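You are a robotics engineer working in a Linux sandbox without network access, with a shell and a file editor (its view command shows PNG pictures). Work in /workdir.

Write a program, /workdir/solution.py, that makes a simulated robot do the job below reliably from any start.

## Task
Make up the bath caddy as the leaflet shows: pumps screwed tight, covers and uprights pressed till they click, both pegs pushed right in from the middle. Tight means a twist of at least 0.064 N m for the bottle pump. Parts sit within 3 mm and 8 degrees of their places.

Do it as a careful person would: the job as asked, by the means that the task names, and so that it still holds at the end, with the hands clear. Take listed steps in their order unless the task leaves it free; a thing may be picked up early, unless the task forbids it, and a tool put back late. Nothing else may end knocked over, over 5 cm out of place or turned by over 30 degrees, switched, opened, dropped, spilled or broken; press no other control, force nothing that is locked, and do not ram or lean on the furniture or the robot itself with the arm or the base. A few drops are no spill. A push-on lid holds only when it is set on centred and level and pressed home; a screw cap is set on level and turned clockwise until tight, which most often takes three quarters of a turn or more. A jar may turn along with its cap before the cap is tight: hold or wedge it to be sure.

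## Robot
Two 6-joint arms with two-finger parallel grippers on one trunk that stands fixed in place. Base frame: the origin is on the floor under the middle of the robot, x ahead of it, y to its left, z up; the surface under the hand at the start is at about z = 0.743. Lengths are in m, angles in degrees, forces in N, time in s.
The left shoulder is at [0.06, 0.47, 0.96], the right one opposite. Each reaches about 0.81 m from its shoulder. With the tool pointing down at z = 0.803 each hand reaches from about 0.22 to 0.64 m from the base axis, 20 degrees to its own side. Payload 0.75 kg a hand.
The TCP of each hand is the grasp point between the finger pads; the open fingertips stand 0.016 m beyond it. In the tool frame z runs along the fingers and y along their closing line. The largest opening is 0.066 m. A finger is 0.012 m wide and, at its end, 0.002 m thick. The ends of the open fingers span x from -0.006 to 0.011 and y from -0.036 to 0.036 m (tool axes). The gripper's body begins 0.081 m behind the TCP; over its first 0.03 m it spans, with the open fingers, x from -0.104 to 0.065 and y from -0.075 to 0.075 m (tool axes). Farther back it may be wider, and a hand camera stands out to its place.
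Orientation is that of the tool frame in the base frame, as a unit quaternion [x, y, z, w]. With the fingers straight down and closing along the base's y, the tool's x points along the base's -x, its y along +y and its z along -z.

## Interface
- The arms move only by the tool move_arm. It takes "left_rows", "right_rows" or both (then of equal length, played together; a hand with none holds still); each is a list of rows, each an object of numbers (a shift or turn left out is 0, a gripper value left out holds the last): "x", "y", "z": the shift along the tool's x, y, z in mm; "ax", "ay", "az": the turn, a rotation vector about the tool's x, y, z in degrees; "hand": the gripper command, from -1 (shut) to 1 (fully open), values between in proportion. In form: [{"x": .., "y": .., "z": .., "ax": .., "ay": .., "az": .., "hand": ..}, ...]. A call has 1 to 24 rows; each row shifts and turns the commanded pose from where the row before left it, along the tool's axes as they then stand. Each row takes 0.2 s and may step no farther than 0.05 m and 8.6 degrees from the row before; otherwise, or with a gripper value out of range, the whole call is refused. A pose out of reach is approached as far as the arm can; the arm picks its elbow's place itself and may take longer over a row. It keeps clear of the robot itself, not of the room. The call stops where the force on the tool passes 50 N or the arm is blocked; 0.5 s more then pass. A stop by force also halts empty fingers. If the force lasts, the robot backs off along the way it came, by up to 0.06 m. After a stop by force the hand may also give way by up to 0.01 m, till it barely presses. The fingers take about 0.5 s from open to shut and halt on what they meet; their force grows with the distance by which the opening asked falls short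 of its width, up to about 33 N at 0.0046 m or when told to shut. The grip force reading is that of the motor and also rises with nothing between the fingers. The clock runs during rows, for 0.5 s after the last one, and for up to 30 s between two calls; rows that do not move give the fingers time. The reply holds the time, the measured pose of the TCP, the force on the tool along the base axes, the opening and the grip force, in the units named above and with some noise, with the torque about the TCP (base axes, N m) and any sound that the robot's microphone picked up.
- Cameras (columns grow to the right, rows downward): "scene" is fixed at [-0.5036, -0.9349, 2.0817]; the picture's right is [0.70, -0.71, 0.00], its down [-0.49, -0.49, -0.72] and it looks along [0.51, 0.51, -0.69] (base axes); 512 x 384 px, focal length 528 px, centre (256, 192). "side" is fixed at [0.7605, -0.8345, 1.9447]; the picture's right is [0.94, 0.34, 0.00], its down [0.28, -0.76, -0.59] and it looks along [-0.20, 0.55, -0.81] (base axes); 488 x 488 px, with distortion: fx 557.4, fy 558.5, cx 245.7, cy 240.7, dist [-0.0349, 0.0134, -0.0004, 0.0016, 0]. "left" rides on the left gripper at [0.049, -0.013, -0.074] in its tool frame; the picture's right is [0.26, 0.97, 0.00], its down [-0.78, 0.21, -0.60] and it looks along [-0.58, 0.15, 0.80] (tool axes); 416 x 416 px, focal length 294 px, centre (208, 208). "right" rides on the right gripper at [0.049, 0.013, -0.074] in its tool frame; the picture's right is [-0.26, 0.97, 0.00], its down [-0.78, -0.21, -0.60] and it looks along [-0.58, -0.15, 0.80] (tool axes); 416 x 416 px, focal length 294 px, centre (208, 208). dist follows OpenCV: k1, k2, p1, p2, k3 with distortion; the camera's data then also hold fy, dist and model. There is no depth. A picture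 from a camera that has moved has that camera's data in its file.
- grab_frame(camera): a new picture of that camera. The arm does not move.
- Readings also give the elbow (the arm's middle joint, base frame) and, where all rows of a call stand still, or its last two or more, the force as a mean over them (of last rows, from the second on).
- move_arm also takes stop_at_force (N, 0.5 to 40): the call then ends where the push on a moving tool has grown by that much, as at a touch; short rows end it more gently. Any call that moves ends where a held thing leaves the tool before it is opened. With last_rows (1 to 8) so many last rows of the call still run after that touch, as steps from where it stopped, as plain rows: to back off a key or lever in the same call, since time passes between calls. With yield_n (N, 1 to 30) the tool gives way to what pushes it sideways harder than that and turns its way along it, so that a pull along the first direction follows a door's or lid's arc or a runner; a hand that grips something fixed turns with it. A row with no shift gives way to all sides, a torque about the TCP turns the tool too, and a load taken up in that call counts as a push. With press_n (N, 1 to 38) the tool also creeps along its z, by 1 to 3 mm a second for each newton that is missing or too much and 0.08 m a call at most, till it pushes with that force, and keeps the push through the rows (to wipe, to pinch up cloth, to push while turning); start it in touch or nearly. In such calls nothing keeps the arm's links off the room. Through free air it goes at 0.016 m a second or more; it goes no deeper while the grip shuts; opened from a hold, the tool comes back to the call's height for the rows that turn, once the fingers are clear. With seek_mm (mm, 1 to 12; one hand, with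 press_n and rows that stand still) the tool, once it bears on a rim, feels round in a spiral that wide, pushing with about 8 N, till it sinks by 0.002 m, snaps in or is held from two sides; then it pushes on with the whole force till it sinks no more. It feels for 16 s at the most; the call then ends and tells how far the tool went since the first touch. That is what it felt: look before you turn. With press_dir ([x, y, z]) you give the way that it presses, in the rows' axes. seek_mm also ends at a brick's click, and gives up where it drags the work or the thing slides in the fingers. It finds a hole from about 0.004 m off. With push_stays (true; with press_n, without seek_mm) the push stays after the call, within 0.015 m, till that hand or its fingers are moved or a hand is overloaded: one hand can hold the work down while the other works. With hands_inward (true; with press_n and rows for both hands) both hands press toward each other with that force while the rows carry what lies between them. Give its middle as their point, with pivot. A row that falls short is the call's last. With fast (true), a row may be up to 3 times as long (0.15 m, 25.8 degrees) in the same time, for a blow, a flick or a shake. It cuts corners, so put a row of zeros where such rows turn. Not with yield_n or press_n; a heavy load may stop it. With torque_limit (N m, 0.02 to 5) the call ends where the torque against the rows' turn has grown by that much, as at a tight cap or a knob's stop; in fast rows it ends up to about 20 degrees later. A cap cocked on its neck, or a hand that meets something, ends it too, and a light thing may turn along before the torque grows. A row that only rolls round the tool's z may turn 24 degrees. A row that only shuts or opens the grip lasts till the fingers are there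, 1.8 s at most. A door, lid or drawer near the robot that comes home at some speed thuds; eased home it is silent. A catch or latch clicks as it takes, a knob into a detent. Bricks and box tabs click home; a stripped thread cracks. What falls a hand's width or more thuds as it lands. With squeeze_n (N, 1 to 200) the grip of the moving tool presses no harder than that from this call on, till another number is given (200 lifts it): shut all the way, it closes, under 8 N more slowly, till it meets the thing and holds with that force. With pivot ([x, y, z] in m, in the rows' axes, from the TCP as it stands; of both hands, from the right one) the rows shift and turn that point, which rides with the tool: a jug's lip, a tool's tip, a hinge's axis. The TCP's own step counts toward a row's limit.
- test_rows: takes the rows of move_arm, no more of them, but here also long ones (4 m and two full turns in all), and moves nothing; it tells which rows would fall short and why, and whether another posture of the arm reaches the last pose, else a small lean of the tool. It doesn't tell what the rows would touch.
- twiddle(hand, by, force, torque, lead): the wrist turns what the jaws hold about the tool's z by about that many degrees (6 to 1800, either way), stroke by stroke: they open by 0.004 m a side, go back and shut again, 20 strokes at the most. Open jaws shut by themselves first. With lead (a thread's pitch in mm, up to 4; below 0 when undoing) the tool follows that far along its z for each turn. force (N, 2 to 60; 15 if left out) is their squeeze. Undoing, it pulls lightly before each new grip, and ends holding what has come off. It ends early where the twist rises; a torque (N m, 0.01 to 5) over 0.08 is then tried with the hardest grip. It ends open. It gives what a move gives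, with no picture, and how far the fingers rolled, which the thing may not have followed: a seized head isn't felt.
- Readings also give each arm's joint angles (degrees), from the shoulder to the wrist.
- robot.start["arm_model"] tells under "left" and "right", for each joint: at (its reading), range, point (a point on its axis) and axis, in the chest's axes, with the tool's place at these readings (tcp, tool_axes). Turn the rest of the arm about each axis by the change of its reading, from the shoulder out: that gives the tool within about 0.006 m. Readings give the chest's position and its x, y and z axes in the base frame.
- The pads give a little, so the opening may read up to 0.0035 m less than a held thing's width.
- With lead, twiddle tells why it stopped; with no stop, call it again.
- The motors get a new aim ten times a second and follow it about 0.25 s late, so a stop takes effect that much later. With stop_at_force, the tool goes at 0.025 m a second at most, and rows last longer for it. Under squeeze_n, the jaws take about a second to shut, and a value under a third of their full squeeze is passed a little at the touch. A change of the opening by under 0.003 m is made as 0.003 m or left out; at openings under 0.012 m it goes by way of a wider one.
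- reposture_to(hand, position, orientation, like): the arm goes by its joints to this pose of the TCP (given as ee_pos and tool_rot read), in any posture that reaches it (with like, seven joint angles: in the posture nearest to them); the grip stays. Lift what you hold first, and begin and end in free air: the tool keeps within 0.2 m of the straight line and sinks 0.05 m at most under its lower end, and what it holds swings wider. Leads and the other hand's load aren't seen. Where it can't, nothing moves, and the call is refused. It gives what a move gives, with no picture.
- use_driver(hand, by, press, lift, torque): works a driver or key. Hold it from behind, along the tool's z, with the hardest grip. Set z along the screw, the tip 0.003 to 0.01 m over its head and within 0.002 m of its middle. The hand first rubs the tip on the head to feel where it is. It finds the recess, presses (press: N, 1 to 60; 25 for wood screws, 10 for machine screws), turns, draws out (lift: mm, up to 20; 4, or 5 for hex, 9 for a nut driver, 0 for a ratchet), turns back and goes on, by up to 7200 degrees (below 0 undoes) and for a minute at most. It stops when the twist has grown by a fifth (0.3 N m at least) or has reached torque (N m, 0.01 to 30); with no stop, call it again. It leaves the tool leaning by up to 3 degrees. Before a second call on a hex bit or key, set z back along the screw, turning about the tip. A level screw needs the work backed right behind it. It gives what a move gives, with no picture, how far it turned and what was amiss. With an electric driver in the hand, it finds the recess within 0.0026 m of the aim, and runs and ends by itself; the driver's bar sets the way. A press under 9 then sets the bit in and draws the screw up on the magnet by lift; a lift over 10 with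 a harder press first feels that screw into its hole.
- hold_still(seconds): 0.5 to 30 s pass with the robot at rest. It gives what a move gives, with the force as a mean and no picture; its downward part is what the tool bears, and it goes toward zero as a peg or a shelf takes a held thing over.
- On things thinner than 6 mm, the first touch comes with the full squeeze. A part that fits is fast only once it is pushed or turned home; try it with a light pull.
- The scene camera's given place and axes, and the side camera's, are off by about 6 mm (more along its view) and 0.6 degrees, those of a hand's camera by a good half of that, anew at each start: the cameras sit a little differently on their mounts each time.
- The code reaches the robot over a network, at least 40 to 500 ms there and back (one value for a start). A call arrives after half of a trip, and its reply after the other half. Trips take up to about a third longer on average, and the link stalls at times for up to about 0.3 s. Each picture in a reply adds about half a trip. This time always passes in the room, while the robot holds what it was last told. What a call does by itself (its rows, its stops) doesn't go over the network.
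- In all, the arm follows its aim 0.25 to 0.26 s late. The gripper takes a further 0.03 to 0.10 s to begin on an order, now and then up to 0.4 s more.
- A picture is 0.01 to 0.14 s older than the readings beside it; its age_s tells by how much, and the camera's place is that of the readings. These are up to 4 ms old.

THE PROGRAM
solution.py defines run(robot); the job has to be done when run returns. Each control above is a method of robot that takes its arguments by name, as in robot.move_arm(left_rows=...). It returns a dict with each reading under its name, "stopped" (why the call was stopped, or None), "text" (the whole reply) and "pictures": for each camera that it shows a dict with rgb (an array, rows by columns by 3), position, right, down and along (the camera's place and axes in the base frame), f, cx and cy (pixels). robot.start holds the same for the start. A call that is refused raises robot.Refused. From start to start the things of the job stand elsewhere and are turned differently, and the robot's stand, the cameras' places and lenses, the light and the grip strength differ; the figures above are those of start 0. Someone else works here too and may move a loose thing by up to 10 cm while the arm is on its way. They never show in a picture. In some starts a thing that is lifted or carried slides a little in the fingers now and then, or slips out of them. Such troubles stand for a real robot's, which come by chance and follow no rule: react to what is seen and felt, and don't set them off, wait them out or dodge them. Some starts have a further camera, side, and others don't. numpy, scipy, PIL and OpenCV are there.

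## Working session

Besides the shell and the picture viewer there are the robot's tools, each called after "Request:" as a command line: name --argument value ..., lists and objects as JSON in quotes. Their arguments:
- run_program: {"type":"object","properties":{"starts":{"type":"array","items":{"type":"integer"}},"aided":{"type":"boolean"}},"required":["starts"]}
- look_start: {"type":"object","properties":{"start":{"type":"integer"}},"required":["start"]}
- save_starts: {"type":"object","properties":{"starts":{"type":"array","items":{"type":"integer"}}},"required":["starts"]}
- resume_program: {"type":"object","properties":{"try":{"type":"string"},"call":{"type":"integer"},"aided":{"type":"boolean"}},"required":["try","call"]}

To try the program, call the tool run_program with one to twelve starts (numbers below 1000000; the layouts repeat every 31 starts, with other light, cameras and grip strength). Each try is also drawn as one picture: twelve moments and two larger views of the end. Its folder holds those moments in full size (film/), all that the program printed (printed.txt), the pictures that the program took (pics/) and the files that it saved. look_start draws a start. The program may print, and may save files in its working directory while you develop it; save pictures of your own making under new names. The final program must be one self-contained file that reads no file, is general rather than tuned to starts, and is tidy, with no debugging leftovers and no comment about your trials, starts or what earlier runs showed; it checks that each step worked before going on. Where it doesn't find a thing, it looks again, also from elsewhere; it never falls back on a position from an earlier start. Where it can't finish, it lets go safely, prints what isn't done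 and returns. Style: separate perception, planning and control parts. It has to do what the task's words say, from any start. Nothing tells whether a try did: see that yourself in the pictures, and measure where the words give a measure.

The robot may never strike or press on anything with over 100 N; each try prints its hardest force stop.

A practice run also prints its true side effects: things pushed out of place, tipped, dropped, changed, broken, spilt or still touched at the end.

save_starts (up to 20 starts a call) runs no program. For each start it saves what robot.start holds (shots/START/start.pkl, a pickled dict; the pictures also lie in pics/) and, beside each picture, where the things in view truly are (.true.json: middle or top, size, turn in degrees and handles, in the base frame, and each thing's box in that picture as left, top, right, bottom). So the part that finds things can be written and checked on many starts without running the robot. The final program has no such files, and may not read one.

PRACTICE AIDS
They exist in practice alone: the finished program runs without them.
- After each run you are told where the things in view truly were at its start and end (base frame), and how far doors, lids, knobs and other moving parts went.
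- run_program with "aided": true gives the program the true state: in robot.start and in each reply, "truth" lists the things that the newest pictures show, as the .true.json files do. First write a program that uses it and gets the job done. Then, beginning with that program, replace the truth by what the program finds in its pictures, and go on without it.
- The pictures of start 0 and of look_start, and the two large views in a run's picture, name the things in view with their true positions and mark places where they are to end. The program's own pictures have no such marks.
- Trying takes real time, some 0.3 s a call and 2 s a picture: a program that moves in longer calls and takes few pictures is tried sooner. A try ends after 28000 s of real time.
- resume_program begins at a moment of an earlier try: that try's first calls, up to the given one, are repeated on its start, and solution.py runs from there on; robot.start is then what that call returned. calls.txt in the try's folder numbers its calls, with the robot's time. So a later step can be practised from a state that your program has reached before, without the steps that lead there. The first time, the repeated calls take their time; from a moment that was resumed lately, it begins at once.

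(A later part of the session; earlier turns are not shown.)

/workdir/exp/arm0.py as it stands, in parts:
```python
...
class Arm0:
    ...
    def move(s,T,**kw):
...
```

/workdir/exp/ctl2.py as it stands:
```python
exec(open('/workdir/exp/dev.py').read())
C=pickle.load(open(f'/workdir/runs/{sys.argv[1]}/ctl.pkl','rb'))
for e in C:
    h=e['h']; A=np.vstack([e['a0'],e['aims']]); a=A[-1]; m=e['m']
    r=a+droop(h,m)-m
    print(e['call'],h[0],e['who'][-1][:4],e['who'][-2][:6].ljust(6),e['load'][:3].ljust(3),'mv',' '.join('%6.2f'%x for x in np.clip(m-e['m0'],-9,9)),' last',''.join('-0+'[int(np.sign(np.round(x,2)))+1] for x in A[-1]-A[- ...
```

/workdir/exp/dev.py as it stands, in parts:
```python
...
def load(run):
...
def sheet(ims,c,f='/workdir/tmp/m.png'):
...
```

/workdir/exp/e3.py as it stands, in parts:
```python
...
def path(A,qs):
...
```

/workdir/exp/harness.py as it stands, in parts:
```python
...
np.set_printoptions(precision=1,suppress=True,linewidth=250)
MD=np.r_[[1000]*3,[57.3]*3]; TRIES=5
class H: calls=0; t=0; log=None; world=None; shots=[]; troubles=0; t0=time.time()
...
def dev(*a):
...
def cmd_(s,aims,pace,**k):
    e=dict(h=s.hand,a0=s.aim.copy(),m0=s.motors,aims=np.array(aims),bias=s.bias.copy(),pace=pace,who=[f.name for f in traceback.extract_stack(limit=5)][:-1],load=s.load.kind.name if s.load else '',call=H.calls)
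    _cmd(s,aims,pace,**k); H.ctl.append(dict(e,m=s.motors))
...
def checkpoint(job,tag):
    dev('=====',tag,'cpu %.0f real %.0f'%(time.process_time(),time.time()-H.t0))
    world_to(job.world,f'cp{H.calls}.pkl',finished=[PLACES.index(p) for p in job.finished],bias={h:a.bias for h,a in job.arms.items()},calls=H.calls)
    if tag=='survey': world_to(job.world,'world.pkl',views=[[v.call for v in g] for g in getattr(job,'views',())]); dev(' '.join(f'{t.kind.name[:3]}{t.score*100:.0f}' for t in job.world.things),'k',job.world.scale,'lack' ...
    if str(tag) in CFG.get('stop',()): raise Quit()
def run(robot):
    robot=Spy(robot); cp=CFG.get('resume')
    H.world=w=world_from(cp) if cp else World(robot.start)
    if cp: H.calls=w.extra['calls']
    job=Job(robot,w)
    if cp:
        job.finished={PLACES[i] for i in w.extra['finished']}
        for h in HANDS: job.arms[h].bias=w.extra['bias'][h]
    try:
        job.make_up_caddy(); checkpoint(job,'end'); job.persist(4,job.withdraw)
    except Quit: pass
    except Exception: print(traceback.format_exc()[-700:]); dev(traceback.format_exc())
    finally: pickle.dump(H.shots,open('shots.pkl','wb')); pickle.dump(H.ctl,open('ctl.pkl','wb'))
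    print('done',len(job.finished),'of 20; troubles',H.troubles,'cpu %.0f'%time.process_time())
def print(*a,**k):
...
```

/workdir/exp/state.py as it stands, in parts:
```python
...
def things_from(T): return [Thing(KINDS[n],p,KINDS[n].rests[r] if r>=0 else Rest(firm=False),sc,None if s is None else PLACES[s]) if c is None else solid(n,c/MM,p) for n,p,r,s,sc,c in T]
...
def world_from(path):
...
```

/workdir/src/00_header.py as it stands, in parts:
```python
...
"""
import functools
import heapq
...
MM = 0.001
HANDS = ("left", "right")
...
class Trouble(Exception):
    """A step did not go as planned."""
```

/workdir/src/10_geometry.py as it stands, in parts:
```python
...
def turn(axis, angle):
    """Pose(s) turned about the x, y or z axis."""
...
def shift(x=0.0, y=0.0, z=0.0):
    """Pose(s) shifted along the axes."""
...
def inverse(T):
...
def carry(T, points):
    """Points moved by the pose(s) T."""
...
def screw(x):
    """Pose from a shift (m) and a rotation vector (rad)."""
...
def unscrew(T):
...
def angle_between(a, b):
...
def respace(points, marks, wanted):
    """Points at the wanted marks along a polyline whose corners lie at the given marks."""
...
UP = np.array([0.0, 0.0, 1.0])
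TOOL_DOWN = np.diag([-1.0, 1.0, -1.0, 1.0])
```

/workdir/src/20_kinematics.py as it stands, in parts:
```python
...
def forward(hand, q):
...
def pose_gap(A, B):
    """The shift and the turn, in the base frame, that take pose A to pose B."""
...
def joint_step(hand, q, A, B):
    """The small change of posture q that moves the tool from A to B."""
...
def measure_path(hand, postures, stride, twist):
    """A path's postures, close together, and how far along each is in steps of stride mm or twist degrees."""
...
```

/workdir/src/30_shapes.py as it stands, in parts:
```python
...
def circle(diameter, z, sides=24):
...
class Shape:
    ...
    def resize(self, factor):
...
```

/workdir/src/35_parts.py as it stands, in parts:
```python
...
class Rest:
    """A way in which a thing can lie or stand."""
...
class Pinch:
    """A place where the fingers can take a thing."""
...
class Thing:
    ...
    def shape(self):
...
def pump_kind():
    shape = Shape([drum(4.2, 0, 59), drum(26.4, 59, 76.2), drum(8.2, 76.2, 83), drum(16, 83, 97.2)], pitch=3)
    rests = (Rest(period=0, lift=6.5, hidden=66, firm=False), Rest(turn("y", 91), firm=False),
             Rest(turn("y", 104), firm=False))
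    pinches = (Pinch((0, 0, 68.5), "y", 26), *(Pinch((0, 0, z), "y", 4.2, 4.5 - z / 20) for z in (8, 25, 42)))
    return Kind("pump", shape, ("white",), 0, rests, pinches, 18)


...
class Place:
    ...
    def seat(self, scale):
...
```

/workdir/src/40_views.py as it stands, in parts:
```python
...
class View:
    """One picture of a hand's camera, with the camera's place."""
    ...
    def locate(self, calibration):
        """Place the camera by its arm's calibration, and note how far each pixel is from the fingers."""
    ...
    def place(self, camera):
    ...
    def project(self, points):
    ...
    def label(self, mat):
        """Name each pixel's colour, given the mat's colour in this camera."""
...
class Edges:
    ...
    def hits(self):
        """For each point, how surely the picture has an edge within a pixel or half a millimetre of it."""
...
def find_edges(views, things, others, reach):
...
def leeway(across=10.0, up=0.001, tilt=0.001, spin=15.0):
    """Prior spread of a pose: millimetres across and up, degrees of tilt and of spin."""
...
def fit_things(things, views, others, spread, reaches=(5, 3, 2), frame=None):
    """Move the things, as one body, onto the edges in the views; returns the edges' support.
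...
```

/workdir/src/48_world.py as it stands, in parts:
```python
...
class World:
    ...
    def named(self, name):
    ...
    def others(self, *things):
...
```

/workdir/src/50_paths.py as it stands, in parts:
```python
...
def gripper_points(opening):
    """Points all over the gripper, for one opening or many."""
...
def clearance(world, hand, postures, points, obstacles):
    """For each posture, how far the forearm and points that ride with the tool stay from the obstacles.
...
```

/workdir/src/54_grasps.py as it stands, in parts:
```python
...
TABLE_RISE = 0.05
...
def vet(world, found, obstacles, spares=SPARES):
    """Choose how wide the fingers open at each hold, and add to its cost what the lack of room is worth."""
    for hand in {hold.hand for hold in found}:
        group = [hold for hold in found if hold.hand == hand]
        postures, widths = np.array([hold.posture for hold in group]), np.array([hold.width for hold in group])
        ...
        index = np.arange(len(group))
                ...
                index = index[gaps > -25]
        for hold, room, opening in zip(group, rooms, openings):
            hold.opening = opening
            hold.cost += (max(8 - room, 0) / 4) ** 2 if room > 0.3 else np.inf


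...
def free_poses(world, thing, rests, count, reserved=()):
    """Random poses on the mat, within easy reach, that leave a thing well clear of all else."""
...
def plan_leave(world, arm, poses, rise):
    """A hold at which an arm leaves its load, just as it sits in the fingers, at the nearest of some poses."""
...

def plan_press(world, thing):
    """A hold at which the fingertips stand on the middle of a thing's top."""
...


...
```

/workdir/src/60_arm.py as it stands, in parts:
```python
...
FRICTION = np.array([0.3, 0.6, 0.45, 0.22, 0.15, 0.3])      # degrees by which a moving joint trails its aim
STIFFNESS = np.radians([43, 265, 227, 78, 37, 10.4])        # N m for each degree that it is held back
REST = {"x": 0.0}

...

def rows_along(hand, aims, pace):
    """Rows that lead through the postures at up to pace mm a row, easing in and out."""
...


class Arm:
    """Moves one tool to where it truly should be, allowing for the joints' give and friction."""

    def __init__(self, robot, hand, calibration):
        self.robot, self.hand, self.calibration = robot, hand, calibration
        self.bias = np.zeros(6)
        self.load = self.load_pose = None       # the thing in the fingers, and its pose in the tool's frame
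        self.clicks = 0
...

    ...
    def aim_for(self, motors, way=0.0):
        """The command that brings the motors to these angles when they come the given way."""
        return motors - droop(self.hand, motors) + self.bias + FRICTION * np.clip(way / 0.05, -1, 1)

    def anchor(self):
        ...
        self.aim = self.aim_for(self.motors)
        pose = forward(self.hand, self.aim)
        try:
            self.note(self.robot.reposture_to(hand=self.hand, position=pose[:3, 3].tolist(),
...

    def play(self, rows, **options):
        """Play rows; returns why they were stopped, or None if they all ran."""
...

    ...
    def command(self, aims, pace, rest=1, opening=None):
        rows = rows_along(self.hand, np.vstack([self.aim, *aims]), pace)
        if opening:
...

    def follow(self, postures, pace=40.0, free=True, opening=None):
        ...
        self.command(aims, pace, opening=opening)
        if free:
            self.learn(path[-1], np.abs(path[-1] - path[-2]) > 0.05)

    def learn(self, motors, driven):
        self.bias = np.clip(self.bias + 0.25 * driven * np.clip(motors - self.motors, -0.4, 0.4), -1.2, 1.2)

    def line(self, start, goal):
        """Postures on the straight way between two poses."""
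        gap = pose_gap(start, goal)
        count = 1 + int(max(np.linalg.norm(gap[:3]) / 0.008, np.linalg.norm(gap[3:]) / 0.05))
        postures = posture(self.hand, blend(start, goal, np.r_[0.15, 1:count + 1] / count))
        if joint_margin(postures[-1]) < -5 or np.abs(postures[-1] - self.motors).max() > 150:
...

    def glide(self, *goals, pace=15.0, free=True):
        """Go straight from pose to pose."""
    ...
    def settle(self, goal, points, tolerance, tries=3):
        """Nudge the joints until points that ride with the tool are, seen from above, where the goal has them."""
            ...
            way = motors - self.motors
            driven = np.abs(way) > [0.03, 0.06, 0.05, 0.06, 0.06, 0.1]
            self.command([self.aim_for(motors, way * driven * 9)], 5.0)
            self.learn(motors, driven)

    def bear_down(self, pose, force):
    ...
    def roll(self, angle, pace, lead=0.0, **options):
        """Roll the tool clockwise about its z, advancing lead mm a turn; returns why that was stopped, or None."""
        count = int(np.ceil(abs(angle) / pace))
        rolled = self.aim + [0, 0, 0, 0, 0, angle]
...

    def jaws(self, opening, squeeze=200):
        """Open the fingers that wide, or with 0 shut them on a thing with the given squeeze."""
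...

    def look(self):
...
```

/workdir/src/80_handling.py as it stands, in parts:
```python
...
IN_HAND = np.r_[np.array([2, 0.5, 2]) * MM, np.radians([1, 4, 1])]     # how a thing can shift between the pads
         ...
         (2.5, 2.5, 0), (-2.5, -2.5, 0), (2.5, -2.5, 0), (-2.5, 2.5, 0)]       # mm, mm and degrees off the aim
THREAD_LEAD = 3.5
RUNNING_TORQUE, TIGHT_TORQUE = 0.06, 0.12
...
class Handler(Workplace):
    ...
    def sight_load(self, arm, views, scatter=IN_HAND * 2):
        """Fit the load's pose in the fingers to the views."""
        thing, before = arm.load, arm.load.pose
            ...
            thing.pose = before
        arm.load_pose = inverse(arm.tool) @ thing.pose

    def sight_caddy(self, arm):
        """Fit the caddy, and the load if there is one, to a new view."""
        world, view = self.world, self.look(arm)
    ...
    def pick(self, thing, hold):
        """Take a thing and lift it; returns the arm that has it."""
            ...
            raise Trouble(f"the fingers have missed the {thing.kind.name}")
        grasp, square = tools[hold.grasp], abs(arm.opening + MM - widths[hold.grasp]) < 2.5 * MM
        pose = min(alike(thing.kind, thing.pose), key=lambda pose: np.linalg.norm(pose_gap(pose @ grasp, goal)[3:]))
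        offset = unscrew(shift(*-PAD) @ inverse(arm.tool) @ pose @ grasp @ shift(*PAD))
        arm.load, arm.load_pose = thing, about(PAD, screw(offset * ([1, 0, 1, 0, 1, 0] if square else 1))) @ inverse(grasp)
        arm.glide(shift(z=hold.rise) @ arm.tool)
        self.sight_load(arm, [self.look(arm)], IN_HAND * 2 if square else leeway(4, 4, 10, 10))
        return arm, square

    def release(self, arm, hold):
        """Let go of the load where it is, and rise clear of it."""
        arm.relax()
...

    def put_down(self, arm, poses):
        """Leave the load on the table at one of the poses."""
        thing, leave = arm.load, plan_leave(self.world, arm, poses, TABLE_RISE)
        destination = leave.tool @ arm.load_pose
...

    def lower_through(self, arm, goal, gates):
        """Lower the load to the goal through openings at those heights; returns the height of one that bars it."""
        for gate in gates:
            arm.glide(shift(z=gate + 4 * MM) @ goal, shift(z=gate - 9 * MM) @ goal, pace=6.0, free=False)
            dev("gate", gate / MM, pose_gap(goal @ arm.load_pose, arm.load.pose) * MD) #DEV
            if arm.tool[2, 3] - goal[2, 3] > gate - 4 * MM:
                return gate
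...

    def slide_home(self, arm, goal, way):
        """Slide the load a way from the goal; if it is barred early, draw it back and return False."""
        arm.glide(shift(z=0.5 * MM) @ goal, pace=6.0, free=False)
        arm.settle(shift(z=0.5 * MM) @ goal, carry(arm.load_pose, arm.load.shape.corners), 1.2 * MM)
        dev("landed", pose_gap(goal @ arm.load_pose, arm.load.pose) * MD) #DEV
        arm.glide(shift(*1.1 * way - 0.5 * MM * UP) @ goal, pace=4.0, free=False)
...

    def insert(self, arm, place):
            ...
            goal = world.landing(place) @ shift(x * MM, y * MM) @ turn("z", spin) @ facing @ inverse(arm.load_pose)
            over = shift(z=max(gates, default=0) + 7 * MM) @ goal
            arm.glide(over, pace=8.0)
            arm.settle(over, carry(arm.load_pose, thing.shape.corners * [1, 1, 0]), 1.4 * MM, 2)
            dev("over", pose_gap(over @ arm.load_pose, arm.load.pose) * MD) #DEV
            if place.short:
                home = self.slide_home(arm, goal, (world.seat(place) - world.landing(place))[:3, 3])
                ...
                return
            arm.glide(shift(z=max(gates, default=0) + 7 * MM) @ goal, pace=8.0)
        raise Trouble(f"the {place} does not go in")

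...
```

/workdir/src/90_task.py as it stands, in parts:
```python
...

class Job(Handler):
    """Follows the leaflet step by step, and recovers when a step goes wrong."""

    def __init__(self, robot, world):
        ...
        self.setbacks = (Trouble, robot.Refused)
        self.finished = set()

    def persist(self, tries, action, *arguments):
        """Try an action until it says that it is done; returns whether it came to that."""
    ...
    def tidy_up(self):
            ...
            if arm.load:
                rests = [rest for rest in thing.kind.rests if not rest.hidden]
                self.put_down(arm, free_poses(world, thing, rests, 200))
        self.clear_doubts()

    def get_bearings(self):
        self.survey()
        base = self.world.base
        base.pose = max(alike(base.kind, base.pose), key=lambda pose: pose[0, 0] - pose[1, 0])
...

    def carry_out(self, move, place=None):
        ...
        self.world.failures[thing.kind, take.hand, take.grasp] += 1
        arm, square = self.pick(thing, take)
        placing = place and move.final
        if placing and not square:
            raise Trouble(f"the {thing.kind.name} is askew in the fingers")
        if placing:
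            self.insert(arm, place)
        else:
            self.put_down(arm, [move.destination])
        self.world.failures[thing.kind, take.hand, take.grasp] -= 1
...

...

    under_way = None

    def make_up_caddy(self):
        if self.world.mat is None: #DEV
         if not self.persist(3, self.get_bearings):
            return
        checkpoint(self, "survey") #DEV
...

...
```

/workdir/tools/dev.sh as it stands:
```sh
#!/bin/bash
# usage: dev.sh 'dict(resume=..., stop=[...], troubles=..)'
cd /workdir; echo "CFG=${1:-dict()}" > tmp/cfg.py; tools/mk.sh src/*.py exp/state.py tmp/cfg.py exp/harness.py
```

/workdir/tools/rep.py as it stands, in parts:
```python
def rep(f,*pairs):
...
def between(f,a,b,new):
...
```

```bash
cd /workdir && cat tools/rep.py && tools/ed <<'E'
f='src/60_arm.py'
between(f,'def rows_along(','class Arm:','''def eased(hand, aims, pace):
    """Poses, one for each row, that lead through the postures at up to pace mm a row, easing in and out."""
    aims, marks = measure_path(hand, aims, pace, min(7.8, pace / 2))
    for count in itertools.count(1):
        speeds = np.minimum(np.arange(count, 0, -1) ** 1.5 / 7, np.minimum(np.arange(count) + 0.5, 1))
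        if speeds.sum() >= marks[-1]:
            return forward(hand, respace(aims, marks, np.cumsum(speeds) * marks[-1] / speeds.sum()))


''')
rep(f,'''        self.bias = np.zeros(6)
''','''        self.bias, self.friction = np.zeros(6), FRICTION
''','self.bias + FRICTION * np.clip','self.bias + self.friction * np.clip',
'''        pose = forward(self.hand, self.aim)
        try:''','''        pose = self.commanded = forward(self.hand, self.aim)
        try:''',
'''    def play(self, rows''','''    def rows_through(self, poses, axes=ROW_AXES):
        """Rows that take the command through the poses, rounded as the robot rounds them."""
        rows = []
        for pose in poses:
            step = unscrew(inverse(self.commanded) @ pose)
            step = np.r_[(step[:3] / MM).round(1), np.degrees(step[3:]).round(2)] * np.isin(ROW_AXES, axes)
            self.commanded = self.commanded @ screw(np.r_[step[:3] * MM, np.radians(step[3:])])
            rows.append(dict(zip(ROW_AXES, step.tolist())))
        return rows

    def play(self, rows''',
'REST = {"x": 0.0}','ROW_AXES = ("x", "y", "z", "ax", "ay", "az")\nREST = {"x": 0.0}',
'rows = rows_along(self.hand, np.vstack([self.aim, *aims]), pace)','rows = self.rows_through(eased(self.hand, np.vstack([self.aim, *aims]), pace))')
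between(f,'        if free:\n','    def line(','''        if free:
            way = path[-1] - path[-2]
            self.learn(path[-1], np.sign(way) * (np.abs(way) > 0.05))

    def learn(self, motors, way):
        """Correct the joints' bias and friction by how far the driven ones have missed."""
        miss = np.abs(way) * np.clip(motors - self.motors, -0.4, 0.4)
        self.bias = np.clip(self.bias + 0.15 * miss, -1.2, 1.2)
        self.friction = np.clip(self.friction + 0.1 * miss * way, 0.3 * FRICTION, 2 * FRICTION)

''')
rep(f,'''            driven = np.abs(way) > [0.03, 0.06, 0.05, 0.06, 0.06, 0.1]
            self.command([self.aim_for(motors, way * driven * 9)], 5.0)
            self.learn(motors, driven)
''','''            way = np.sign(way) * (np.abs(way) > [0.03, 0.06, 0.05, 0.06, 0.06, 0.1])
            self.command([self.aim_for(motors, way)], 5.0)
            self.learn(motors, way)
''')
between(f,'        count = int(np.ceil(abs(angle) / pace))','    def jaws(','''        angles = np.linspace(0, angle, int(abs(angle) / pace) + 2)[1:]
        poses = self.commanded @ turn("z", angles) @ shift(z=lead * MM * angles / 360)
        rolled = self.aim + [0, 0, 0, 0, 0, angle]
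        self.aim = rolled + joint_step(self.hand, rolled, forward(self.hand, rolled), poses[-1])
        return self.play(self.rows_through(poses, ("z", "az")), **options)

''')

f='src/54_grasps.py'
rep(f,'''        for hold, room, opening in zip(group, rooms, openings):
            hold.opening = opening
            hold.cost += (max(8 - room, 0) / 4) ** 2 if room > 0.3 else np.inf
''','''        shut_rooms = clearance(world, hand, postures, gripper_points(widths), obstacles) / MM
        for hold, room, shut_room, opening in zip(group, rooms, shut_rooms, openings):
            hold.opening, room = opening, min(room, 2 * shut_room)
            hold.cost += (max(8 - room, 0) / 4) ** 2 if room > 0.3 else np.inf
''')
rep(f,'''def plan_press(''','''def plan_unloading(world, arm):
    """A pose on the table at which an arm can leave its load: flat if the grasp allows, else nearly so."""
    flat = [rest.attitude for rest in arm.load.kind.rests if not rest.hidden]
    tipped = [turn("y", lean) @ TOOL_DOWN @ arm.load_pose for lean in (-45, 45)]
    for attitudes, lift in itertools.product((flat[:1], flat, tipped), (0, 6, 14)):
        poses = free_poses(world, arm.load, [Rest(attitude, lift=lift) for attitude in attitudes], 100)
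        with contextlib.suppress(Trouble):
            return plan_leave(world, arm, poses, TABLE_RISE).tool @ arm.load_pose
    raise Trouble(f"there is no room to put the {arm.load.kind.name} down")


def plan_press(''')
rep('src/00_header.py','import functools','import contextlib\nimport functools')
rep('src/35_parts.py','pinches = (Pinch((0, 0, 68.5), "y", 26), *(','pinches = (Pinch((0, 0, 68.5), "y", 26), Pinch((0, 0, 72), "y", 26, 0.4),\n               *(')

f='src/80_handling.py'
rep(f,'''        arm.glide(shift(z=hold.rise) @ arm.tool)
        self.sight_load(arm, [self.look(arm)], IN_HAND * 2 if square else leeway(4, 4, 10, 10))
        return arm, square
''','''        arm.glide(shift(z=hold.rise) @ arm.tool)
        square = abs(arm.opening + MM - widths[hold.grasp]) < 2.5 * MM
        if self.sight_load(arm, [self.look(arm)], IN_HAND * (2 if square else 5)) < 0.5 and not square:
            raise Trouble(f"the {thing.kind.name} is askew in the fingers")
        return arm
''','''        grasp, square = tools[hold.grasp], abs(arm.opening + MM - widths[hold.grasp]) < 2.5 * MM
''','''        grasp = tools[hold.grasp]
''','screw(offset * ([1, 0, 1, 0, 1, 0] if square else 1))','screw(offset * [1, 0, 1, 0, 1, 0])',
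'''        arm.load_pose = inverse(arm.tool) @ thing.pose

    def sight_caddy''','''        arm.load_pose = inverse(arm.tool) @ thing.pose
        return support

    def sight_caddy''','''in the fingers to the views."""''','''in the fingers to the views; returns their support."""''',
'''        for gate in gates:
            arm.glide(shift(z=gate + 4 * MM) @ goal, shift(z=gate - 9 * MM) @ goal, pace=6.0, free=False)
''','''        for gate in gates:
            self.hover(arm, shift(z=gate + 5 * MM) @ goal)
            arm.glide(shift(z=gate - 9 * MM) @ goal, pace=6.0, free=False)
''','''    def lower_through(''','''    def hover(self, arm, goal):
        arm.glide(goal, pace=8.0)
        arm.settle(goal, carry(arm.load_pose, arm.load.shape.corners), 0.9 * MM)
        dev("over", pose_gap(goal @ arm.load_pose, arm.load.pose) * MD) #DEV

    def lower_through(''','''            over = shift(z=max(gates, default=0) + 7 * MM) @ goal
            arm.glide(over, pace=8.0)
            arm.settle(over, carry(arm.load_pose, thing.shape.corners * [1, 1, 0]), 1.4 * MM, 2)
            dev("over", pose_gap(over @ arm.load_pose, arm.load.pose) * MD) #DEV
''','','''        arm.glide(shift(z=0.5 * MM) @ goal, pace=6.0, free=False)
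        arm.settle(shift(z=0.5 * MM) @ goal, carry(arm.load_pose, arm.load.shape.corners), 1.2 * MM)
''','''        self.hover(arm, shift(z=5 * MM) @ goal)
        arm.glide(shift(z=0.5 * MM) @ goal, pace=6.0, free=False)
''','max(gates, default=0) + 7 * MM) @ goal, pace=8.0)','max(gates, default=0) + 10 * MM) @ goal, pace=8.0)')
between(f,'PECKS = ','THREAD_LEAD','''PECKS = [(0, 0, 0), (0, 0, 0), (0, 1.5, 0), (0, -1.5, 0), (1.5, 0, 0), (-1.5, 0, 0), (0, 0, 1), (0, 0, -1),
         (2, 2, 0), (-2, -2, 0), (2, -2, 0), (-2, 2, 0)]       # mm, mm and degrees off the aim
''')
f='src/90_task.py'
rep(f,'''                rests = [rest for rest in thing.kind.rests if not rest.hidden]
                self.put_down(arm, free_poses(world, thing, rests, 200))
''','''                self.put_down(arm, plan_unloading(world, arm))
                world.doubts.append(thing.middle)
''','''        arm, square = self.pick(thing, take)
        placing = place and move.final
        if placing and not square:
            raise Trouble(f"the {thing.kind.name} is askew in the fingers")
''','''        arm, placing = self.pick(thing, take), place and move.final
''','self.put_down(arm, [move.destination])','self.put_down(arm, move.destination)',
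'''    under_way = None

''','','''        self.finished = set()
''','''        self.finished = set()
        self.under_way = None       # the part that was last moved toward a place
''','class Job(','TRIES = 6\n\n\nclass Job(','''        if self.world.mat is None: #DEV
         if not self.persist(3, self.get_bearings):
''','''        if not self.persist(3, self.get_bearings):
''','''    def get_bearings(self):
''','''    def get_bearings(self):
        if self.world.mat: return True #DEV
''')
rep('src/80_handling.py','''def put_down(self, arm, poses):
        """Leave the load on the table at one of the poses."""
        thing, leave = arm.load, plan_leave(self.world, arm, poses, TABLE_RISE)''','''def put_down(self, arm, pose):
        """Leave the load on the table at a pose."""
        thing, leave = arm.load, plan_leave(self.world, arm, [pose], TABLE_RISE)''')
rep('exp/harness.py','; TRIES=5','','bias=s.bias.copy(),','bias=s.bias.copy(),fr=s.friction.copy(),',"bias={h:a.bias for h,a in job.arms.items()},","ctl={h:(a.bias,a.friction) for h,a in job.arms.items()},","for h in HANDS: job.arms[h].bias=w.extra['bias'][h]","for h in w.extra.get('ctl',()): job.arms[h].bias,job.arms[h].friction=w.extra['ctl'][h]")
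E
tools/dev.sh 'dict(resume="/workdir/runs/021_start0/cp323.pkl", troubles=6)'
```

```text
def rep(f,*pairs):
    f='/workdir/'+f; s=open(f).read()
    for a,b in zip(pairs[::2],pairs[1::2]):
        assert s.count(a)==1,(f,s.count(a),a); s=s.replace(a,b)
    open(f,'w').write(s)
def between(f,a,b,new):
    f='/workdir/'+f; s=open(f).read(); i=s.index(a); j=s.index(b,i+1) if b else len(s); open(f,'w').write(s[:i]+new+s[j:])
```

Request:
resume_program --try "021_start0" --call 323

```text
start 0: the program ran to its end; ended at 1495 s after 390 calls; force stops 0; side effects: caddy pump2 is still touched; picture: runs/024_start0/film.png
truly, at the start (base frame, m): caddy base middle [0.416, -0.022, 0.758], turned -1.0 degrees; blue refill bottle middle [0.529, 0.121, 0.789], turned 22.0 degrees; pink refill bottle middle [0.634, 0.449, 0.789], turned 38.0 degrees; green refill bottle middle [0.523, 0.343, 0.789], turned -38.0 degrees; yellow refill bottle middle [0.566, 0.236, 0.789], turned 127.0 degrees; orange wrapped soap middle [0.685, -0.436, 0.774], turned 140.0 degrees; black wrapped soap middle [0.407, -0.526, 0.774], turned 5.0 degrees; wooden bath token middle [0.594, -0.382, 0.783], turned -86.0 degrees; caddy handle middle [0.356, -0.286, 0.75], turned -84.0 degrees; locking peg middle [0.525, -0.429, 0.752], turned 65.0 degrees; locking peg middle [0.5, -0.319, 0.752], turned 123.0 degrees; bottle pump middle [0.524, 0.458, 0.757], turned -26.0 degrees; clear pump cover middle [0.393, 0.147, 0.77], turned -110.0 degrees; bottle pump middle [0.416, 0.298, 0.757], turned -171.0 degrees; clear pump cover middle [0.311, 0.194, 0.763], turned 74.0 degrees; bottle pump middle [0.454, 0.224, 0.8], turned -86.0 degrees
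truly, at the end (base frame, m): caddy base middle [0.396, -0.04, 0.758], turned 114.0 degrees; blue refill bottle middle [0.406, 0.034, 0.795], turned 23.0 degrees; pink refill bottle middle [0.457, -0.083, 0.795], turned -67.0 degrees; green refill bottle middle [0.334, 0.002, 0.795], turned -67.0 degrees; yellow refill bottle middle [0.386, -0.115, 0.795], turned 23.0 degrees; orange wrapped soap middle [0.432, -0.024, 0.781], turned 114.0 degrees; black wrapped soap middle [0.359, -0.057, 0.781], turned -66.0 degrees; wooden bath token middle [0.396, -0.04, 0.786], turned 114.0 degrees; caddy handle middle [0.356, -0.286, 0.75], turned -84.0 degrees; locking peg middle [0.525, -0.429, 0.752], turned 65.0 degrees; locking peg middle [0.5, -0.319, 0.752], turned 123.0 degrees; bottle pump middle [0.406, 0.034, 0.816], turned 126.0 degrees; clear pump cover middle [0.393, 0.147, 0.77], turned -110.0 degrees; bottle pump middle [0.385, -0.115, 0.907], turned 19.0 degrees; clear pump cover middle [0.311, 0.194, 0.763], turned 74.0 degrees; bottle pump middle [0.457, -0.083, 0.816], turned 83.0 degrees
done 10 of 20; troubles 7 cpu 27
```

```bash
cd /workdir && cut -c1-150 runs/024_start0/log.txt | head -150
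```

```text
325 669s ===== survey cpu 3 real 175
325 669s bas94 lea0 pum91 tok96 han85 yel78 gre74 pin84 blu72 bla73 ora88 upr86 upr85 tok72 peg83 peg80 cov94 cov94 cov77 cov94 pum87 pum82 pum85 pum8
325 669s ===== back right pump cpu 3 real 175
325 669s MOVE pump left 59 final cost 1.38 2.48 at [458.9 226.6 798.7] tilt 44.7 q [-15 29 109 -65 47 120]
328 678s sight pump 0.78 [0.3 0.9]
329 681s down [-3.7 -0.2 -2.7 0.2 0.4 -0.2] op 51.0 50.8
331 686s shut [0.7 -0.6 0.8 -0.2 0.2 0.2] op 26.0 26.8
333 688s load 0.89 [-1.3 0.3 0.4 0.6 1.1 -0.6] op 26.0
335 693s caddy 0.00 [0 0 -0.5 0.1 -0.3 -0]
335 693s TROUBLE the caddy is not where it was
338 701s load 0.90 [0.2 0 -0.2 0.1 0.2 -0.1] op 26.0
339 704s put [0.1 0.3 -0.7 0 -0.1 -0.1]
372 765s MOVE pump left 32 final cost 3.23 4.74 at [584 16.1 754.8] tilt 47.9 q [-31 62 59 -59 33 102]
374 771s sight pump 0.91 [0.8 0.9]
375 773s down [2.4 1.7 1.4 -0 -0.2 0.4] op 36.1 35.8
377 777s shut [-1.2 -0.9 -0.9 0.1 0.3 0.1] op 26.0 26.8
379 779s load 0.85 [-1.2 0.3 0.7 -0.2 -0.3 -0.2] op 26.0
382 787s caddy 0.68 [-0.1 -0.1 0.2 -0 -0.2 -0.2]
382 787s load 0.84 [-0.1 0.1 0.4 0.1 -0.1 0.1] op 26.0
386 795s over [-1.6 0.1 -1.5 0 0.3 -0]
387 798s gate 69.1 [-0.7 -0.5 58.3 0 0.1 -0.2]
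390 804s over [0.2 0.4 -0.5 0.1 -0.1 -0]
391 807s gate 8.25 [0.8 -1.8 5.5 -0.5 -0.1 0.3]
393 809s caddy 0.78 [-0 -0.1 -0.3 -0.1 0 0.1]
393 809s load 0.80 [0 -0 0 0.1 -0.1 0.1] op 26.0
397 816s over [-1.1 1.2 -1.9 0.1 0.2 -0]
398 818s gate 8.25 [1.5 -2.4 5.7 -0.7 -0.2 0.1]
400 820s caddy 0.77 [-0.1 0.3 -0 0.1 0 -0]
400 820s load 0.80 [-0 -0 0 0.1 -0.1 0.1] op 26.0
404 829s over [0.4 -0 -0.4 -0 -0.1 -0]
405 831s gate 8.25 [-0.4 -2.8 5.9 -0.7 0.1 -0]
407 834s caddy 0.76 [-0.1 0.1 0 0 -0 -0.1]
407 834s load 0.79 [-0 0 0 0 -0 0] op 26.0
411 841s over [-0.3 -0.4 0.8 -0.1 0.2 0]
412 843s gate 8.25 [1.2 -2.9 6 -0.8 -0.2 0.2]
414 846s caddy 0.73 [0.1 0.1 0.1 0 0 0.1]
414 846s load 0.82 [0.1 -0 -0 0 -0.1 0] op 26.0
418 854s over [1 0.1 1.6 0 -0.2 0.1]
419 856s gate 8.25 [-0.4 0.2 -1.8 0.1 0.2 0.1]
420 858s bottom [0.3 -1.4 -1.9 -0.4 -0 0.1]
424 865s caddy 0.72 [0.2 -0.5 -0 -0.1 -0.2 -0.1]
424 865s inspect 0.81 [2.7 0.2] [2.5 0.3 -0.2]
432 881s inspect more 0.86 [2.3 0.2] [2.4 -0.2 -0.3]
436 894s caddy 0.77 [0.3 0 -0.3 -0.1 0.1 -0.1]
438 898s grip [-0.8 0.1 -0.4 -0.1 -0 0.1] 25.5
440 909s stroke 319.3 319.3 False False [-0.4 0.2 -3.1] 25.5
444 918s grip [-0.5 0.2 -0.9 -0.2 0.2 0.3] 25.2
446 930s    >> move_arm stopped in row 14 (right hand): the torque grew by the amoun stopped in row 14 (right hand): the torque grew by the amount ask
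447 931s stroke 290.2 609.6 True False [0.5 0.4 -1.2] 25.2
450 938s grip [0.4 -0.2 1.7 -0.2 0.1 -0.2] 25.8
451 940s    >> move_arm stopped in row 8 (right hand): the torque grew by the amount stopped in row 8 (right hand): the torque grew by the amount aske
452 941s stroke 17.1 626.7 True True [0.1 0.5 1.9] 24.9
455 945s caddy 0.75 [-0 -0.5 -0.5 -0.4 0 0.3]
455 945s inspect 0.86 [2.1 0.4] [1.8 -0 -0.4]
455 945s ===== front left pump cpu 10 real 384
455 945s MOVE pump left 52 final cost 0.74 1.28 at [463.5 159.3 798.6] tilt 0.30 q [-38 39 75 0 65 52]
459 957s sight pump 0.84 [0.2 0.3]
460 960s down [-1.2 -3.1 -0 0.3 -0.1 -0.5] op 51.0 50.8
463 966s shut [-0.2 -2.3 3.2 -0.3 -0.2 -0.2] op 26.0 26.8
465 969s load 0.86 [-0.6 0.3 0.5 0.4 -0.1 -0] op 26.0
467 973s caddy 0.74 [-0.5 0.7 0.7 0.4 -0.1 -0.5]
467 973s load 0.89 [0.3 0.1 -0.1 -0.1 -0 0] op 26.0
471 981s over [1.7 -0.9 1.8 -0.1 -0.3 -0.2]
472 983s gate 69.1 [0.1 -0.2 61.3 -0.1 -0 0.1]
474 987s over [0.3 -0.8 0.8 -0.1 -0.1 -0.2]
475 989s gate 8.25 [0.3 0.6 0.6 0.1 -0.1 -0]
476 991s bottom [0.9 -0.6 -1 -0.1 -0.2 -0]
480 996s caddy 0.81 [0.8 -0.4 -0.5 0.1 0.1 0.3]
480 996s inspect 0.81 [0.4 0.4] [0.6 0.2 -0.1]
482 1000s caddy 0.77 [-0.8 0.5 -0.2 -0.1 0.2 0.1]
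487 1009s grip [0.6 1.3 -1.3 0.3 -0.3 -0.3] 25.2
489 1023s stroke 319.6 319.6 False False [-0.7 0.4 -1.7] 25.2
495 1036s grip [-1.2 -1 2.9 -0.1 -0.1 -0.3] 25.5
497 1046s    >> move_arm stopped in row 13 (left hand): the torque grew by the amount stopped in row 13 (left hand): the torque grew by the amount ask
498 1046s stroke 280.9 600.5 True False [0.3 0.8 1.3] 24.6
504 1058s grip [0.8 0.6 -0.5 0.1 0 0.3] 24.9
505 1059s    >> move_arm stopped in row 3 (left hand): the torque grew by the amount  stopped in row 3 (left hand): the torque grew by the amount aske
506 1060s stroke 4.01 604.5 True True [0.5 0.2 -0.1] 25.2
509 1064s caddy 0.78 [0.1 -0.6 0.7 -0.3 0 -0.1]
509 1064s inspect 0.86 [0.3 0.3] [0.1 0.5 0]
509 1064s ===== front right pump cpu 12 real 485
509 1064s MOVE pump left 38 via cost 6.28 12.7 at [419.2 300.6 755.1] tilt 30.0 q [-35 24 130 80 22 -33]
512 1073s sight pump 0.86 [10.5 0.6]
512 1073s TROUBLE things have moved at the pump
513 1076s MOVE pump left 35 final cost 3.96 7.47 at [408.9 298.2 755.8] tilt 34.1 q [-11 24 136 -104 23 -10]
516 1084s sight pump 0.81 [1.5 0.3]
517 1087s down [-0.8 0.6 -0.7 0.1 0.1 0.2] op 36.1 35.8
518 1089s shut [-0.8 0 -1.3 -0.1 0.2 0] op 25.8 26.8
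520 1091s load 0.93 [-0.4 0.2 -0.2 0 0.3 -0.1] op 25.8
523 1099s caddy 0.00 [0 0 -0.7 0.2 -0.4 0]
523 1099s TROUBLE the caddy is not where it was
526 1107s load 0.90 [0 0 0 0 0.1 -0.1] op 25.8
527 1110s put [0.1 2.5 -1.2 0 0.4 0.4]
560 1174s MOVE pump left 9 final cost 0.38 2.61 at [605.5 177.3 754.7] tilt 31.1 q [-18 56 63 -36 50 -99]
563 1184s sight pump 0.85 [1.3 0.3]
564 1187s down [-0.4 -0.9 1 -0.2 0.2 -0.2] op 50.7 50.8
565 1189s shut [2.5 -0.9 1.2 -0.2 -0.7 0.1] op 25.8 26.8
567 1192s load 0.89 [-0.6 0.2 0.1 -0.1 -0.7 0.1] op 25.8
570 1200s caddy 0.00 [-0 0 -0.5 0.1 -0.4 -0]
570 1200s TROUBLE the caddy is not where it was
573 1208s load 0.89 [-0.2 0.1 0.5 -0 -0.4 0] op 25.8
574 1211s put [-1.3 0.3 -1.9 0 0.1 0.1]
609 1283s MOVE pump left 61 final cost 1.59 3.46 at [593.4 235.2 754.9] tilt 31.0 q [-14 45 86 -42 33 -102]
612 1291s sight pump 0.81 [1.4 0.3]
613 1294s down [-0.1 0.1 -0.6 -0.1 0 0] op 50.7 50.8
614 1296s shut [0.3 0.5 -0.2 0.1 -0.2 -0.3] op 26.0 26.8
616 1299s load 0.91 [-0.4 0.3 0.2 0.2 -0 -0.4] op 26.0
619 1307s caddy 0.00 [0 0 -0.3 0.2 -0.3 0]
619 1307s TROUBLE the caddy is not where it was
621 1313s load 0.89 [0 0 0.1 0 0 -0] op 26.0
622 1316s put [-0.2 -0.6 -0.8 -0 -0.1 0]
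656 1381s MOVE pump left 9 final cost 1.06 3.28 at [592.4 356.7 755.6] tilt 30.4 q [-26 56 63 33 68 69]
658 1385s sight pump 0.86 [0.2 0.7]
659 1387s down [1.2 1.1 1.5 0 -0.1 0.4] op 51.0 50.8
662 1393s shut [-1.2 0.3 -2.1 0.1 0 -0.2] op 25.8 26.8
664 1395s load 0.88 [-0.3 0.2 0.9 0.1 -0.6 -0.2] op 25.8
666 1400s caddy 0.00 [-0 -0 -0.5 0.1 -0.3 0]
666 1400s TROUBLE the caddy is not where it was
669 1408s load 0.93 [-0.2 0 0.1 -0.1 -0.7 0.1] op 25.8
670 1411s put [-0.2 -0.2 -1.4 0 0 -0]
703 1472s MOVE pump left 61 final cost 1.50 3.37 at [540.9 174.8 755.9] tilt 32.2 q [-17 56 64 -36 64 -74]
706 1480s sight pump 0.86 [0.8 0.3]
707 1483s down [-0.3 -0.7 1.2 0.1 -0.1 -0.2] op 50.7 50.8
708 1485s shut [0 -0.9 0.1 0.1 -0.3 -0.2] op 26.0 26.8
710 1488s load 0.91 [-0.5 0.3 0.4 0.1 -0.3 -0.2] op 26.0
713 1495s caddy 0.00 [0 -0 -0.2 0.2 -0.3 0]
713 1495s TROUBLE the caddy is not where it was
```

```bash
cd /workdir && export OMP_NUM_THREADS=1 && python3 exp/ctl2.py 024_start0 | awk '($1>=378 && $1<=404) || ($1>=455 && $1<=504)' | sed 's/  */ /g'
```

```text
379 l foll travel pum mv -9.00 -2.21 -9.00 9.00 9.00 -9.00 last +++--- r -0.17 1.21 -1.13 0.17 0.40 -0.53
382 l foll glide pum mv -0.18 0.67 1.42 -0.65 -1.43 1.40 last -++--+ r -0.29 0.78 0.19 -0.29 -0.02 0.55
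383 l sett hover pum mv 0.00 -0.03 -0.64 -0.08 -0.10 0.47 last +--+++ r 0.05 -0.86 -0.14 0.00 0.15 0.12
384 l sett hover pum mv 0.00 -0.15 1.12 0.04 -0.08 -0.28 last 0-+++- r 0.04 -0.73 -0.31 0.18 0.30 -0.31
385 l sett hover pum mv -0.01 0.03 -0.22 -0.23 0.10 0.07 last 0+--++ r 0.05 0.90 -0.97 0.20 0.24 -0.06
386 l foll glide pum mv -0.01 0.92 0.93 -0.66 -1.39 1.64 last +++--+ r 0.13 0.53 0.51 -0.21 -0.20 0.27
387 l foll glide pum mv -0.02 2.71 3.90 -2.91 -4.93 5.30 last +++--+ r 0.13 0.67 0.12 -0.15 0.04 0.13
388 l sett hover pum mv 0.05 0.07 -0.69 0.10 0.06 -0.40 last +--++- r 0.38 -1.06 -0.05 0.20 0.09 -0.11
389 l sett hover pum mv 0.01 -0.29 0.73 0.07 -0.09 0.28 last --+-0+ r 0.03 -0.85 0.08 -0.08 0.18 0.22
390 l foll glide pum mv -0.02 0.64 0.43 -1.09 -1.20 1.09 last -++--+ r 0.03 1.30 0.15 -0.05 0.11 0.54
391 l foll glide pum mv 0.01 -0.60 -1.10 1.30 1.82 -1.57 last +--++- r 0.08 -1.25 -0.27 0.23 0.09 -0.39
393 l foll glide pum mv 0.17 -0.20 1.26 -0.89 -0.84 1.13 last +-+--+ r 0.25 -0.84 -0.25 0.04 0.14 -0.20
394 l sett hover pum mv -0.02 0.00 0.04 0.08 0.01 -0.24 last -+-++- r -0.40 0.90 -0.99 0.41 0.30 -0.54
395 l sett hover pum mv -0.01 0.04 0.01 0.00 0.06 -0.02 last -+-++- r -0.41 0.89 -1.10 0.46 0.26 -0.58
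396 l sett hover pum mv -0.03 -0.00 0.01 -0.00 -0.00 -0.01 last -+-++- r -0.40 0.91 -1.21 0.51 0.28 -0.63
397 l foll glide pum mv 0.01 0.82 -0.09 -1.15 -1.19 1.37 last -+---+ r -0.23 1.24 -0.31 0.36 0.14 0.01
398 l foll glide pum mv -0.02 -0.68 -1.63 1.87 2.17 -2.61 last ---++- r -0.25 -1.35 0.18 0.16 -0.24 0.03
400 l foll glide pum mv 0.08 0.22 0.73 -0.58 -0.85 1.06 last +++--+ r 0.42 0.80 0.10 -0.16 0.37 0.09
401 l sett hover pum mv 0.13 0.05 0.04 -0.12 0.53 -0.19 last +-+++- r 0.31 -0.18 0.08 0.20 -0.02 0.01
402 l sett hover pum mv -0.07 0.04 -0.04 0.20 -0.02 0.17 last ---+-+ r -0.36 -1.14 -0.26 0.22 -0.13 0.10
403 l sett hover pum mv 0.02 -0.08 0.07 -0.10 -0.26 0.11 last +-+--- r -0.01 -1.09 0.06 -0.14 0.09 -0.28
404 l foll glide pum mv -0.02 0.76 0.21 -1.34 -0.80 1.23 last -++--+ r -0.03 1.14 0.38 0.36 -0.26 0.18
455 r foll travel mv -9.00 -9.00 9.00 -0.25 6.78 9.00 last --+-++ r -0.34 -0.40 0.56 0.08 -0.05 0.49
457 l foll travel mv -9.00 9.00 -9.00 -0.31 -9.00 9.00 last -+---+ r -0.08 0.50 -0.15 0.04 -0.13 -0.25
459 l foll glide mv -0.02 5.54 6.25 -0.04 -9.00 -0.31 last 0++0-0 r 0.49 0.36 0.74 -0.22 -0.39 -0.03
460 l sett pick mv 0.12 -0.04 0.09 -0.19 0.03 0.14 last +-+--- r 0.67 -1.33 0.76 -0.24 -0.51 -0.20
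461 l sett pick mv 0.14 -0.44 0.18 -0.21 -0.50 -0.01 last +-+--0 r 0.62 -0.96 0.68 -0.04 -0.10 -0.19
463 l foll glide pum mv -0.03 -5.02 -7.55 0.10 9.00 -0.05 last 0--0+- r 0.12 -1.37 0.54 -0.00 -0.55 -0.18
465 l foll travel pum mv -9.00 7.78 -9.00 0.39 9.00 -9.00 last -+-++- r -0.04 0.75 -0.44 -0.19 0.10 -0.63
467 l foll glide pum mv 0.03 0.17 2.07 0.11 -2.02 0.31 last +++--+ r 0.63 0.76 0.45 -0.21 -0.11 0.07
468 l sett hover pum mv -0.02 0.54 -0.39 -0.01 0.30 0.09 last ++--+- r 0.69 0.26 -0.04 -0.31 -0.17 -0.31
469 l sett hover pum mv 0.08 -0.66 0.53 -0.21 -0.57 -0.01 last +-+--- r 0.66 -0.91 0.31 -0.14 0.18 -0.58
470 l sett hover pum mv 0.07 0.37 -0.75 0.30 0.55 0.03 last ++-++- r 0.61 0.46 0.24 -0.19 -0.18 -0.64
471 l foll glide pum mv 0.04 -0.01 2.82 -0.30 -2.69 -0.28 last +++--- r 0.26 0.68 0.45 -0.12 -0.10 -0.41
472 l foll glide pum mv -0.04 1.89 5.47 0.31 -7.51 -0.04 last 0+++-+ r 0.20 0.63 0.62 -0.17 -0.08 -0.02
473 l sett hover pum mv 0.01 0.08 0.03 -0.26 0.02 0.30 last +++-++ r 0.22 0.58 0.62 -0.17 -0.04 -0.09
474 l foll glide pum mv 0.00 0.72 1.29 0.15 -1.81 -0.21 last ++++-- r 0.26 0.68 0.59 -0.06 -0.32 -0.51
475 l foll glide pum mv -0.02 0.16 0.01 0.02 -0.39 -0.02 last +++--+ r 0.29 0.66 0.76 -0.34 -0.25 -0.09
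476 l rela releas pum mv -0.00 0.01 -0.01 -0.00 -0.01 -0.00 last ---++- r 0.21 -0.28 0.19 0.05 -0.07 -0.24
478 l foll glide mv 0.01 -3.15 -9.00 0.27 9.00 0.16 last 0+-0++ r 0.20 -0.53 -0.08 -0.22 0.04 -0.27
480 l foll travel mv -0.62 0.80 7.95 -0.42 -8.08 -9.00 last -++--- r 0.13 0.63 0.20 -0.31 -0.08 -0.37
482 l foll glide mv -0.02 2.04 4.90 0.05 -7.22 -0.03 last 0++0-0 r 0.36 0.92 0.09 -0.20 -0.03 -0.02
483 l sett screw_ mv 0.09 0.35 -0.23 -0.17 0.20 0.21 last ++--++ r 0.66 0.66 -0.33 -0.25 -0.13 0.04
484 l sett screw_ mv 0.05 -0.01 -0.44 -0.19 -0.34 0.04 last +----- r 0.63 -0.21 0.07 -0.08 0.10 -0.28
485 l sett screw_ mv 0.01 0.01 0.55 0.56 -0.04 0.06 last -0+++0 r 0.23 -0.22 0.13 -0.17 0.26 -0.34
491 l sett screw_ mv -0.03 0.54 -0.58 -0.11 0.12 -1.27 last ++---- r 0.81 0.34 0.22 -0.47 -0.44 -0.31
492 l sett screw_ mv 0.27 -0.22 0.11 -0.32 -0.33 0.04 last +-+--+ r 0.59 -1.21 0.62 -0.22 -0.20 0.20
493 l sett screw_ mv -0.25 -0.34 0.20 0.11 -0.10 0.23 last --++++ r 0.00 -0.91 0.50 -0.11 0.00 0.00
500 l sett screw_ mv 0.34 0.37 0.19 -0.43 0.18 -0.64 last ++--+- r 0.40 0.80 -0.58 -0.19 -0.00 -0.37
501 l sett screw_ mv 0.02 0.28 -0.19 -0.00 -0.18 -0.12 last -+-+-+ r -0.42 0.59 -0.49 0.03 0.06 0.02
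502 l sett screw_ mv -0.16 -0.01 -0.32 0.01 0.37 0.00 last ---0++ r -0.33 -0.27 -0.26 0.02 -0.20 0.27
```

```bash
cd /workdir && export OMP_NUM_THREADS=1 && ls runs/024_start0/pics | head -5; ls runs/024_start0; cat >> exp/dev.py <<'E'
MD=np.r_[[1000]*3,[57.3]*3]
class Run:
    def __init__(s,run):
        s.d=f'/workdir/runs/{run}'; s.w=world_from(s.d+'/world.pkl'); s.S={e['call']:e for e in pickle.load(open(s.d+'/shots.pkl','rb'))}
        fs=sorted((f for f in glob.glob(s.d+'/pics/*.png')),key=lambda f:int(os.path.basename(f).split('_')[0])); s.F=dict(zip(list(s.S)[::-1],fs[::-1]))
    def view(s,c):
        e=s.S[c]; v=View(dict(rgb=cv2.imread(s.F[c])[...,::-1],f=e.get('f',294.),cx=208,cy=208),e['hand'],e['motors'],e['opening']).locate(s.w.calibration[e['hand']]); return v.label(s.w.mat_colours[v.hand])
    def at(s,c,when='before'):
        e=s.S[c]; w=s.w; w.things=things_from(e.get(when,e['before'])); w.base=w.named('base')[0]; s.load=None if e['load'] is None else w.things[e['load']]; return s.view(c)
def overlay(v,things,z=2):
    im=cv2.resize(v.image,None,fx=z,fy=z,interpolation=cv2.INTER_CUBIC)
    for e in find_edges([v],things,things,2):
        for p,h in zip(v.project(carry(e.thing.pose,e.thing.shape.points[e.index])),e.hits()): cv2.circle(im,tuple((((p+.5)*z-.5)*16).astype(int).tolist()),14,(0,255,0) if h>.5 else (255,0,255),-1,cv2.LINE_AA,4)
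    return im
E
python3 - <<'E'
exec(open('/workdir/exp/dev.py').read())
R=Run('024_start0'); w=R.w; ims=[]
for c in (382,393,400,407,414,424,436,455):
    v=R.at(c,'after'); s=''
    if c in (382,393): ims.append(overlay(v,w.caddy+[R.load]))
    for b in w.caddy:
        if 'bottle' in b.kind.name:
            p0=inverse(w.base.pose@b.place.seat(w.scale))@b.pose; sup=fit_things([b],[v],w.others(b),leeway(1.2,spin=2)); p=inverse(w.base.pose@b.place.seat(w.scale))@b.pose
            s+=f' {b.kind.name[:3]} {sup:.2f} {p0[:2,3]*1000}->{p[:2,3]*1000} z{p[2,3]*1000:.1f} t{angle_between(p[:3,2],UP):.1f}'
    print(c,s)
sheet(ims,2)
E
```

```text
372_left.json
372_left.png
377_left.json
377_left.png
383_left.json
calls.txt
cp325.pkl
cp455.pkl
cp509.pkl
ctl.pkl
film
film.png
log.txt
pics
printed.txt
shots.pkl
solution.py
world.pkl
382  yel 0.72 [2.5  0.09]->[2.4  0.19] z-0.3 t1.0 gre 0.00 [ 1.17 -0.2 ]->[ 1.17 -0.2 ] z0.1 t0.7 pin 0.77 [ 0.04 -0.35]->[1.59 1.38] z1.3 t1.2 blu 0.51 [0.68 0.18]->[-1.47 -0.66] z-0.5 t0.5
393  yel 0.74 [2.5  0.09]->[2.37 0.06] z-0.3 t1.0 gre 0.00 [ 1.17 -0.2 ]->[ 1.17 -0.2 ] z0.1 t0.7 pin 0.73 [ 0.04 -0.35]->[1.5 0.5] z1.3 t1.2 blu 0.00 [0.68 0.18]->[0.68 0.18] z-0.5 t0.5
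400  yel 0.71 [2.5  0.09]->[2.39 0.06] z-0.3 t1.0 gre 0.00 [ 1.17 -0.2 ]->[ 1.17 -0.2 ] z0.1 t0.7 pin 0.71 [ 0.04 -0.35]->[1.43 0.61] z1.3 t1.2 blu 0.00 [0.68 0.18]->[0.68 0.18] z-0.5 t0.5
407  yel 0.69 [2.5  0.09]->[2.38 0.06] z-0.3 t1.0 gre 0.00 [ 1.17 -0.2 ]->[ 1.17 -0.2 ] z0.1 t0.7 pin 0.68 [ 0.04 -0.35]->[1.56 0.46] z1.3 t1.2 blu 0.00 [0.68 0.18]->[0.68 0.18] z-0.5 t0.5
414  yel 0.69 [2.5  0.09]->[2.44 0.07] z-0.3 t1.0 gre 0.00 [ 1.17 -0.2 ]->[ 1.17 -0.2 ] z0.1 t0.7 pin 0.58 [ 0.04 -0.35]->[1.55 1.11] z1.3 t1.2 blu 0.50 [0.68 0.18]->[0.69 0.58] z-0.5 t0.5
424  yel 0.74 [2.5  0.09]->[ 1.93 -0.12] z-0.3 t1.0 gre 0.00 [ 1.17 -0.2 ]->[ 1.17 -0.2 ] z0.1 t0.7 pin 0.68 [ 0.04 -0.35]->[ 2.06 -0.28] z1.3 t1.2 blu 0.66 [0.68 0.18]->[-1.2   0.28] z-0.5 t0.5
436  yel 0.77 [2.5  0.09]->[2.2  0.06] z-0.3 t1.0 gre 0.00 [ 1.17 -0.2 ]->[ 1.17 -0.2 ] z0.1 t0.7 pin 0.69 [ 0.04 -0.35]->[ 2.07 -0.26] z1.3 t1.2 blu 0.56 [0.68 0.18]->[-1.67 -0.61] z-0.5 t0.5
455  yel 0.72 [2.5  0.09]->[2.39 0.02] z-0.3 t1.0 gre 0.69 [ 1.17 -0.2 ]->[0.43 0.9 ] z0.1 t0.7 pin 0.39 [ 0.04 -0.35]->[ 0.24 -0.59] z1.3 t1.2 blu 0.36 [0.68 0.18]->[-0.12 -1.09] z-0.5 t0.5
```

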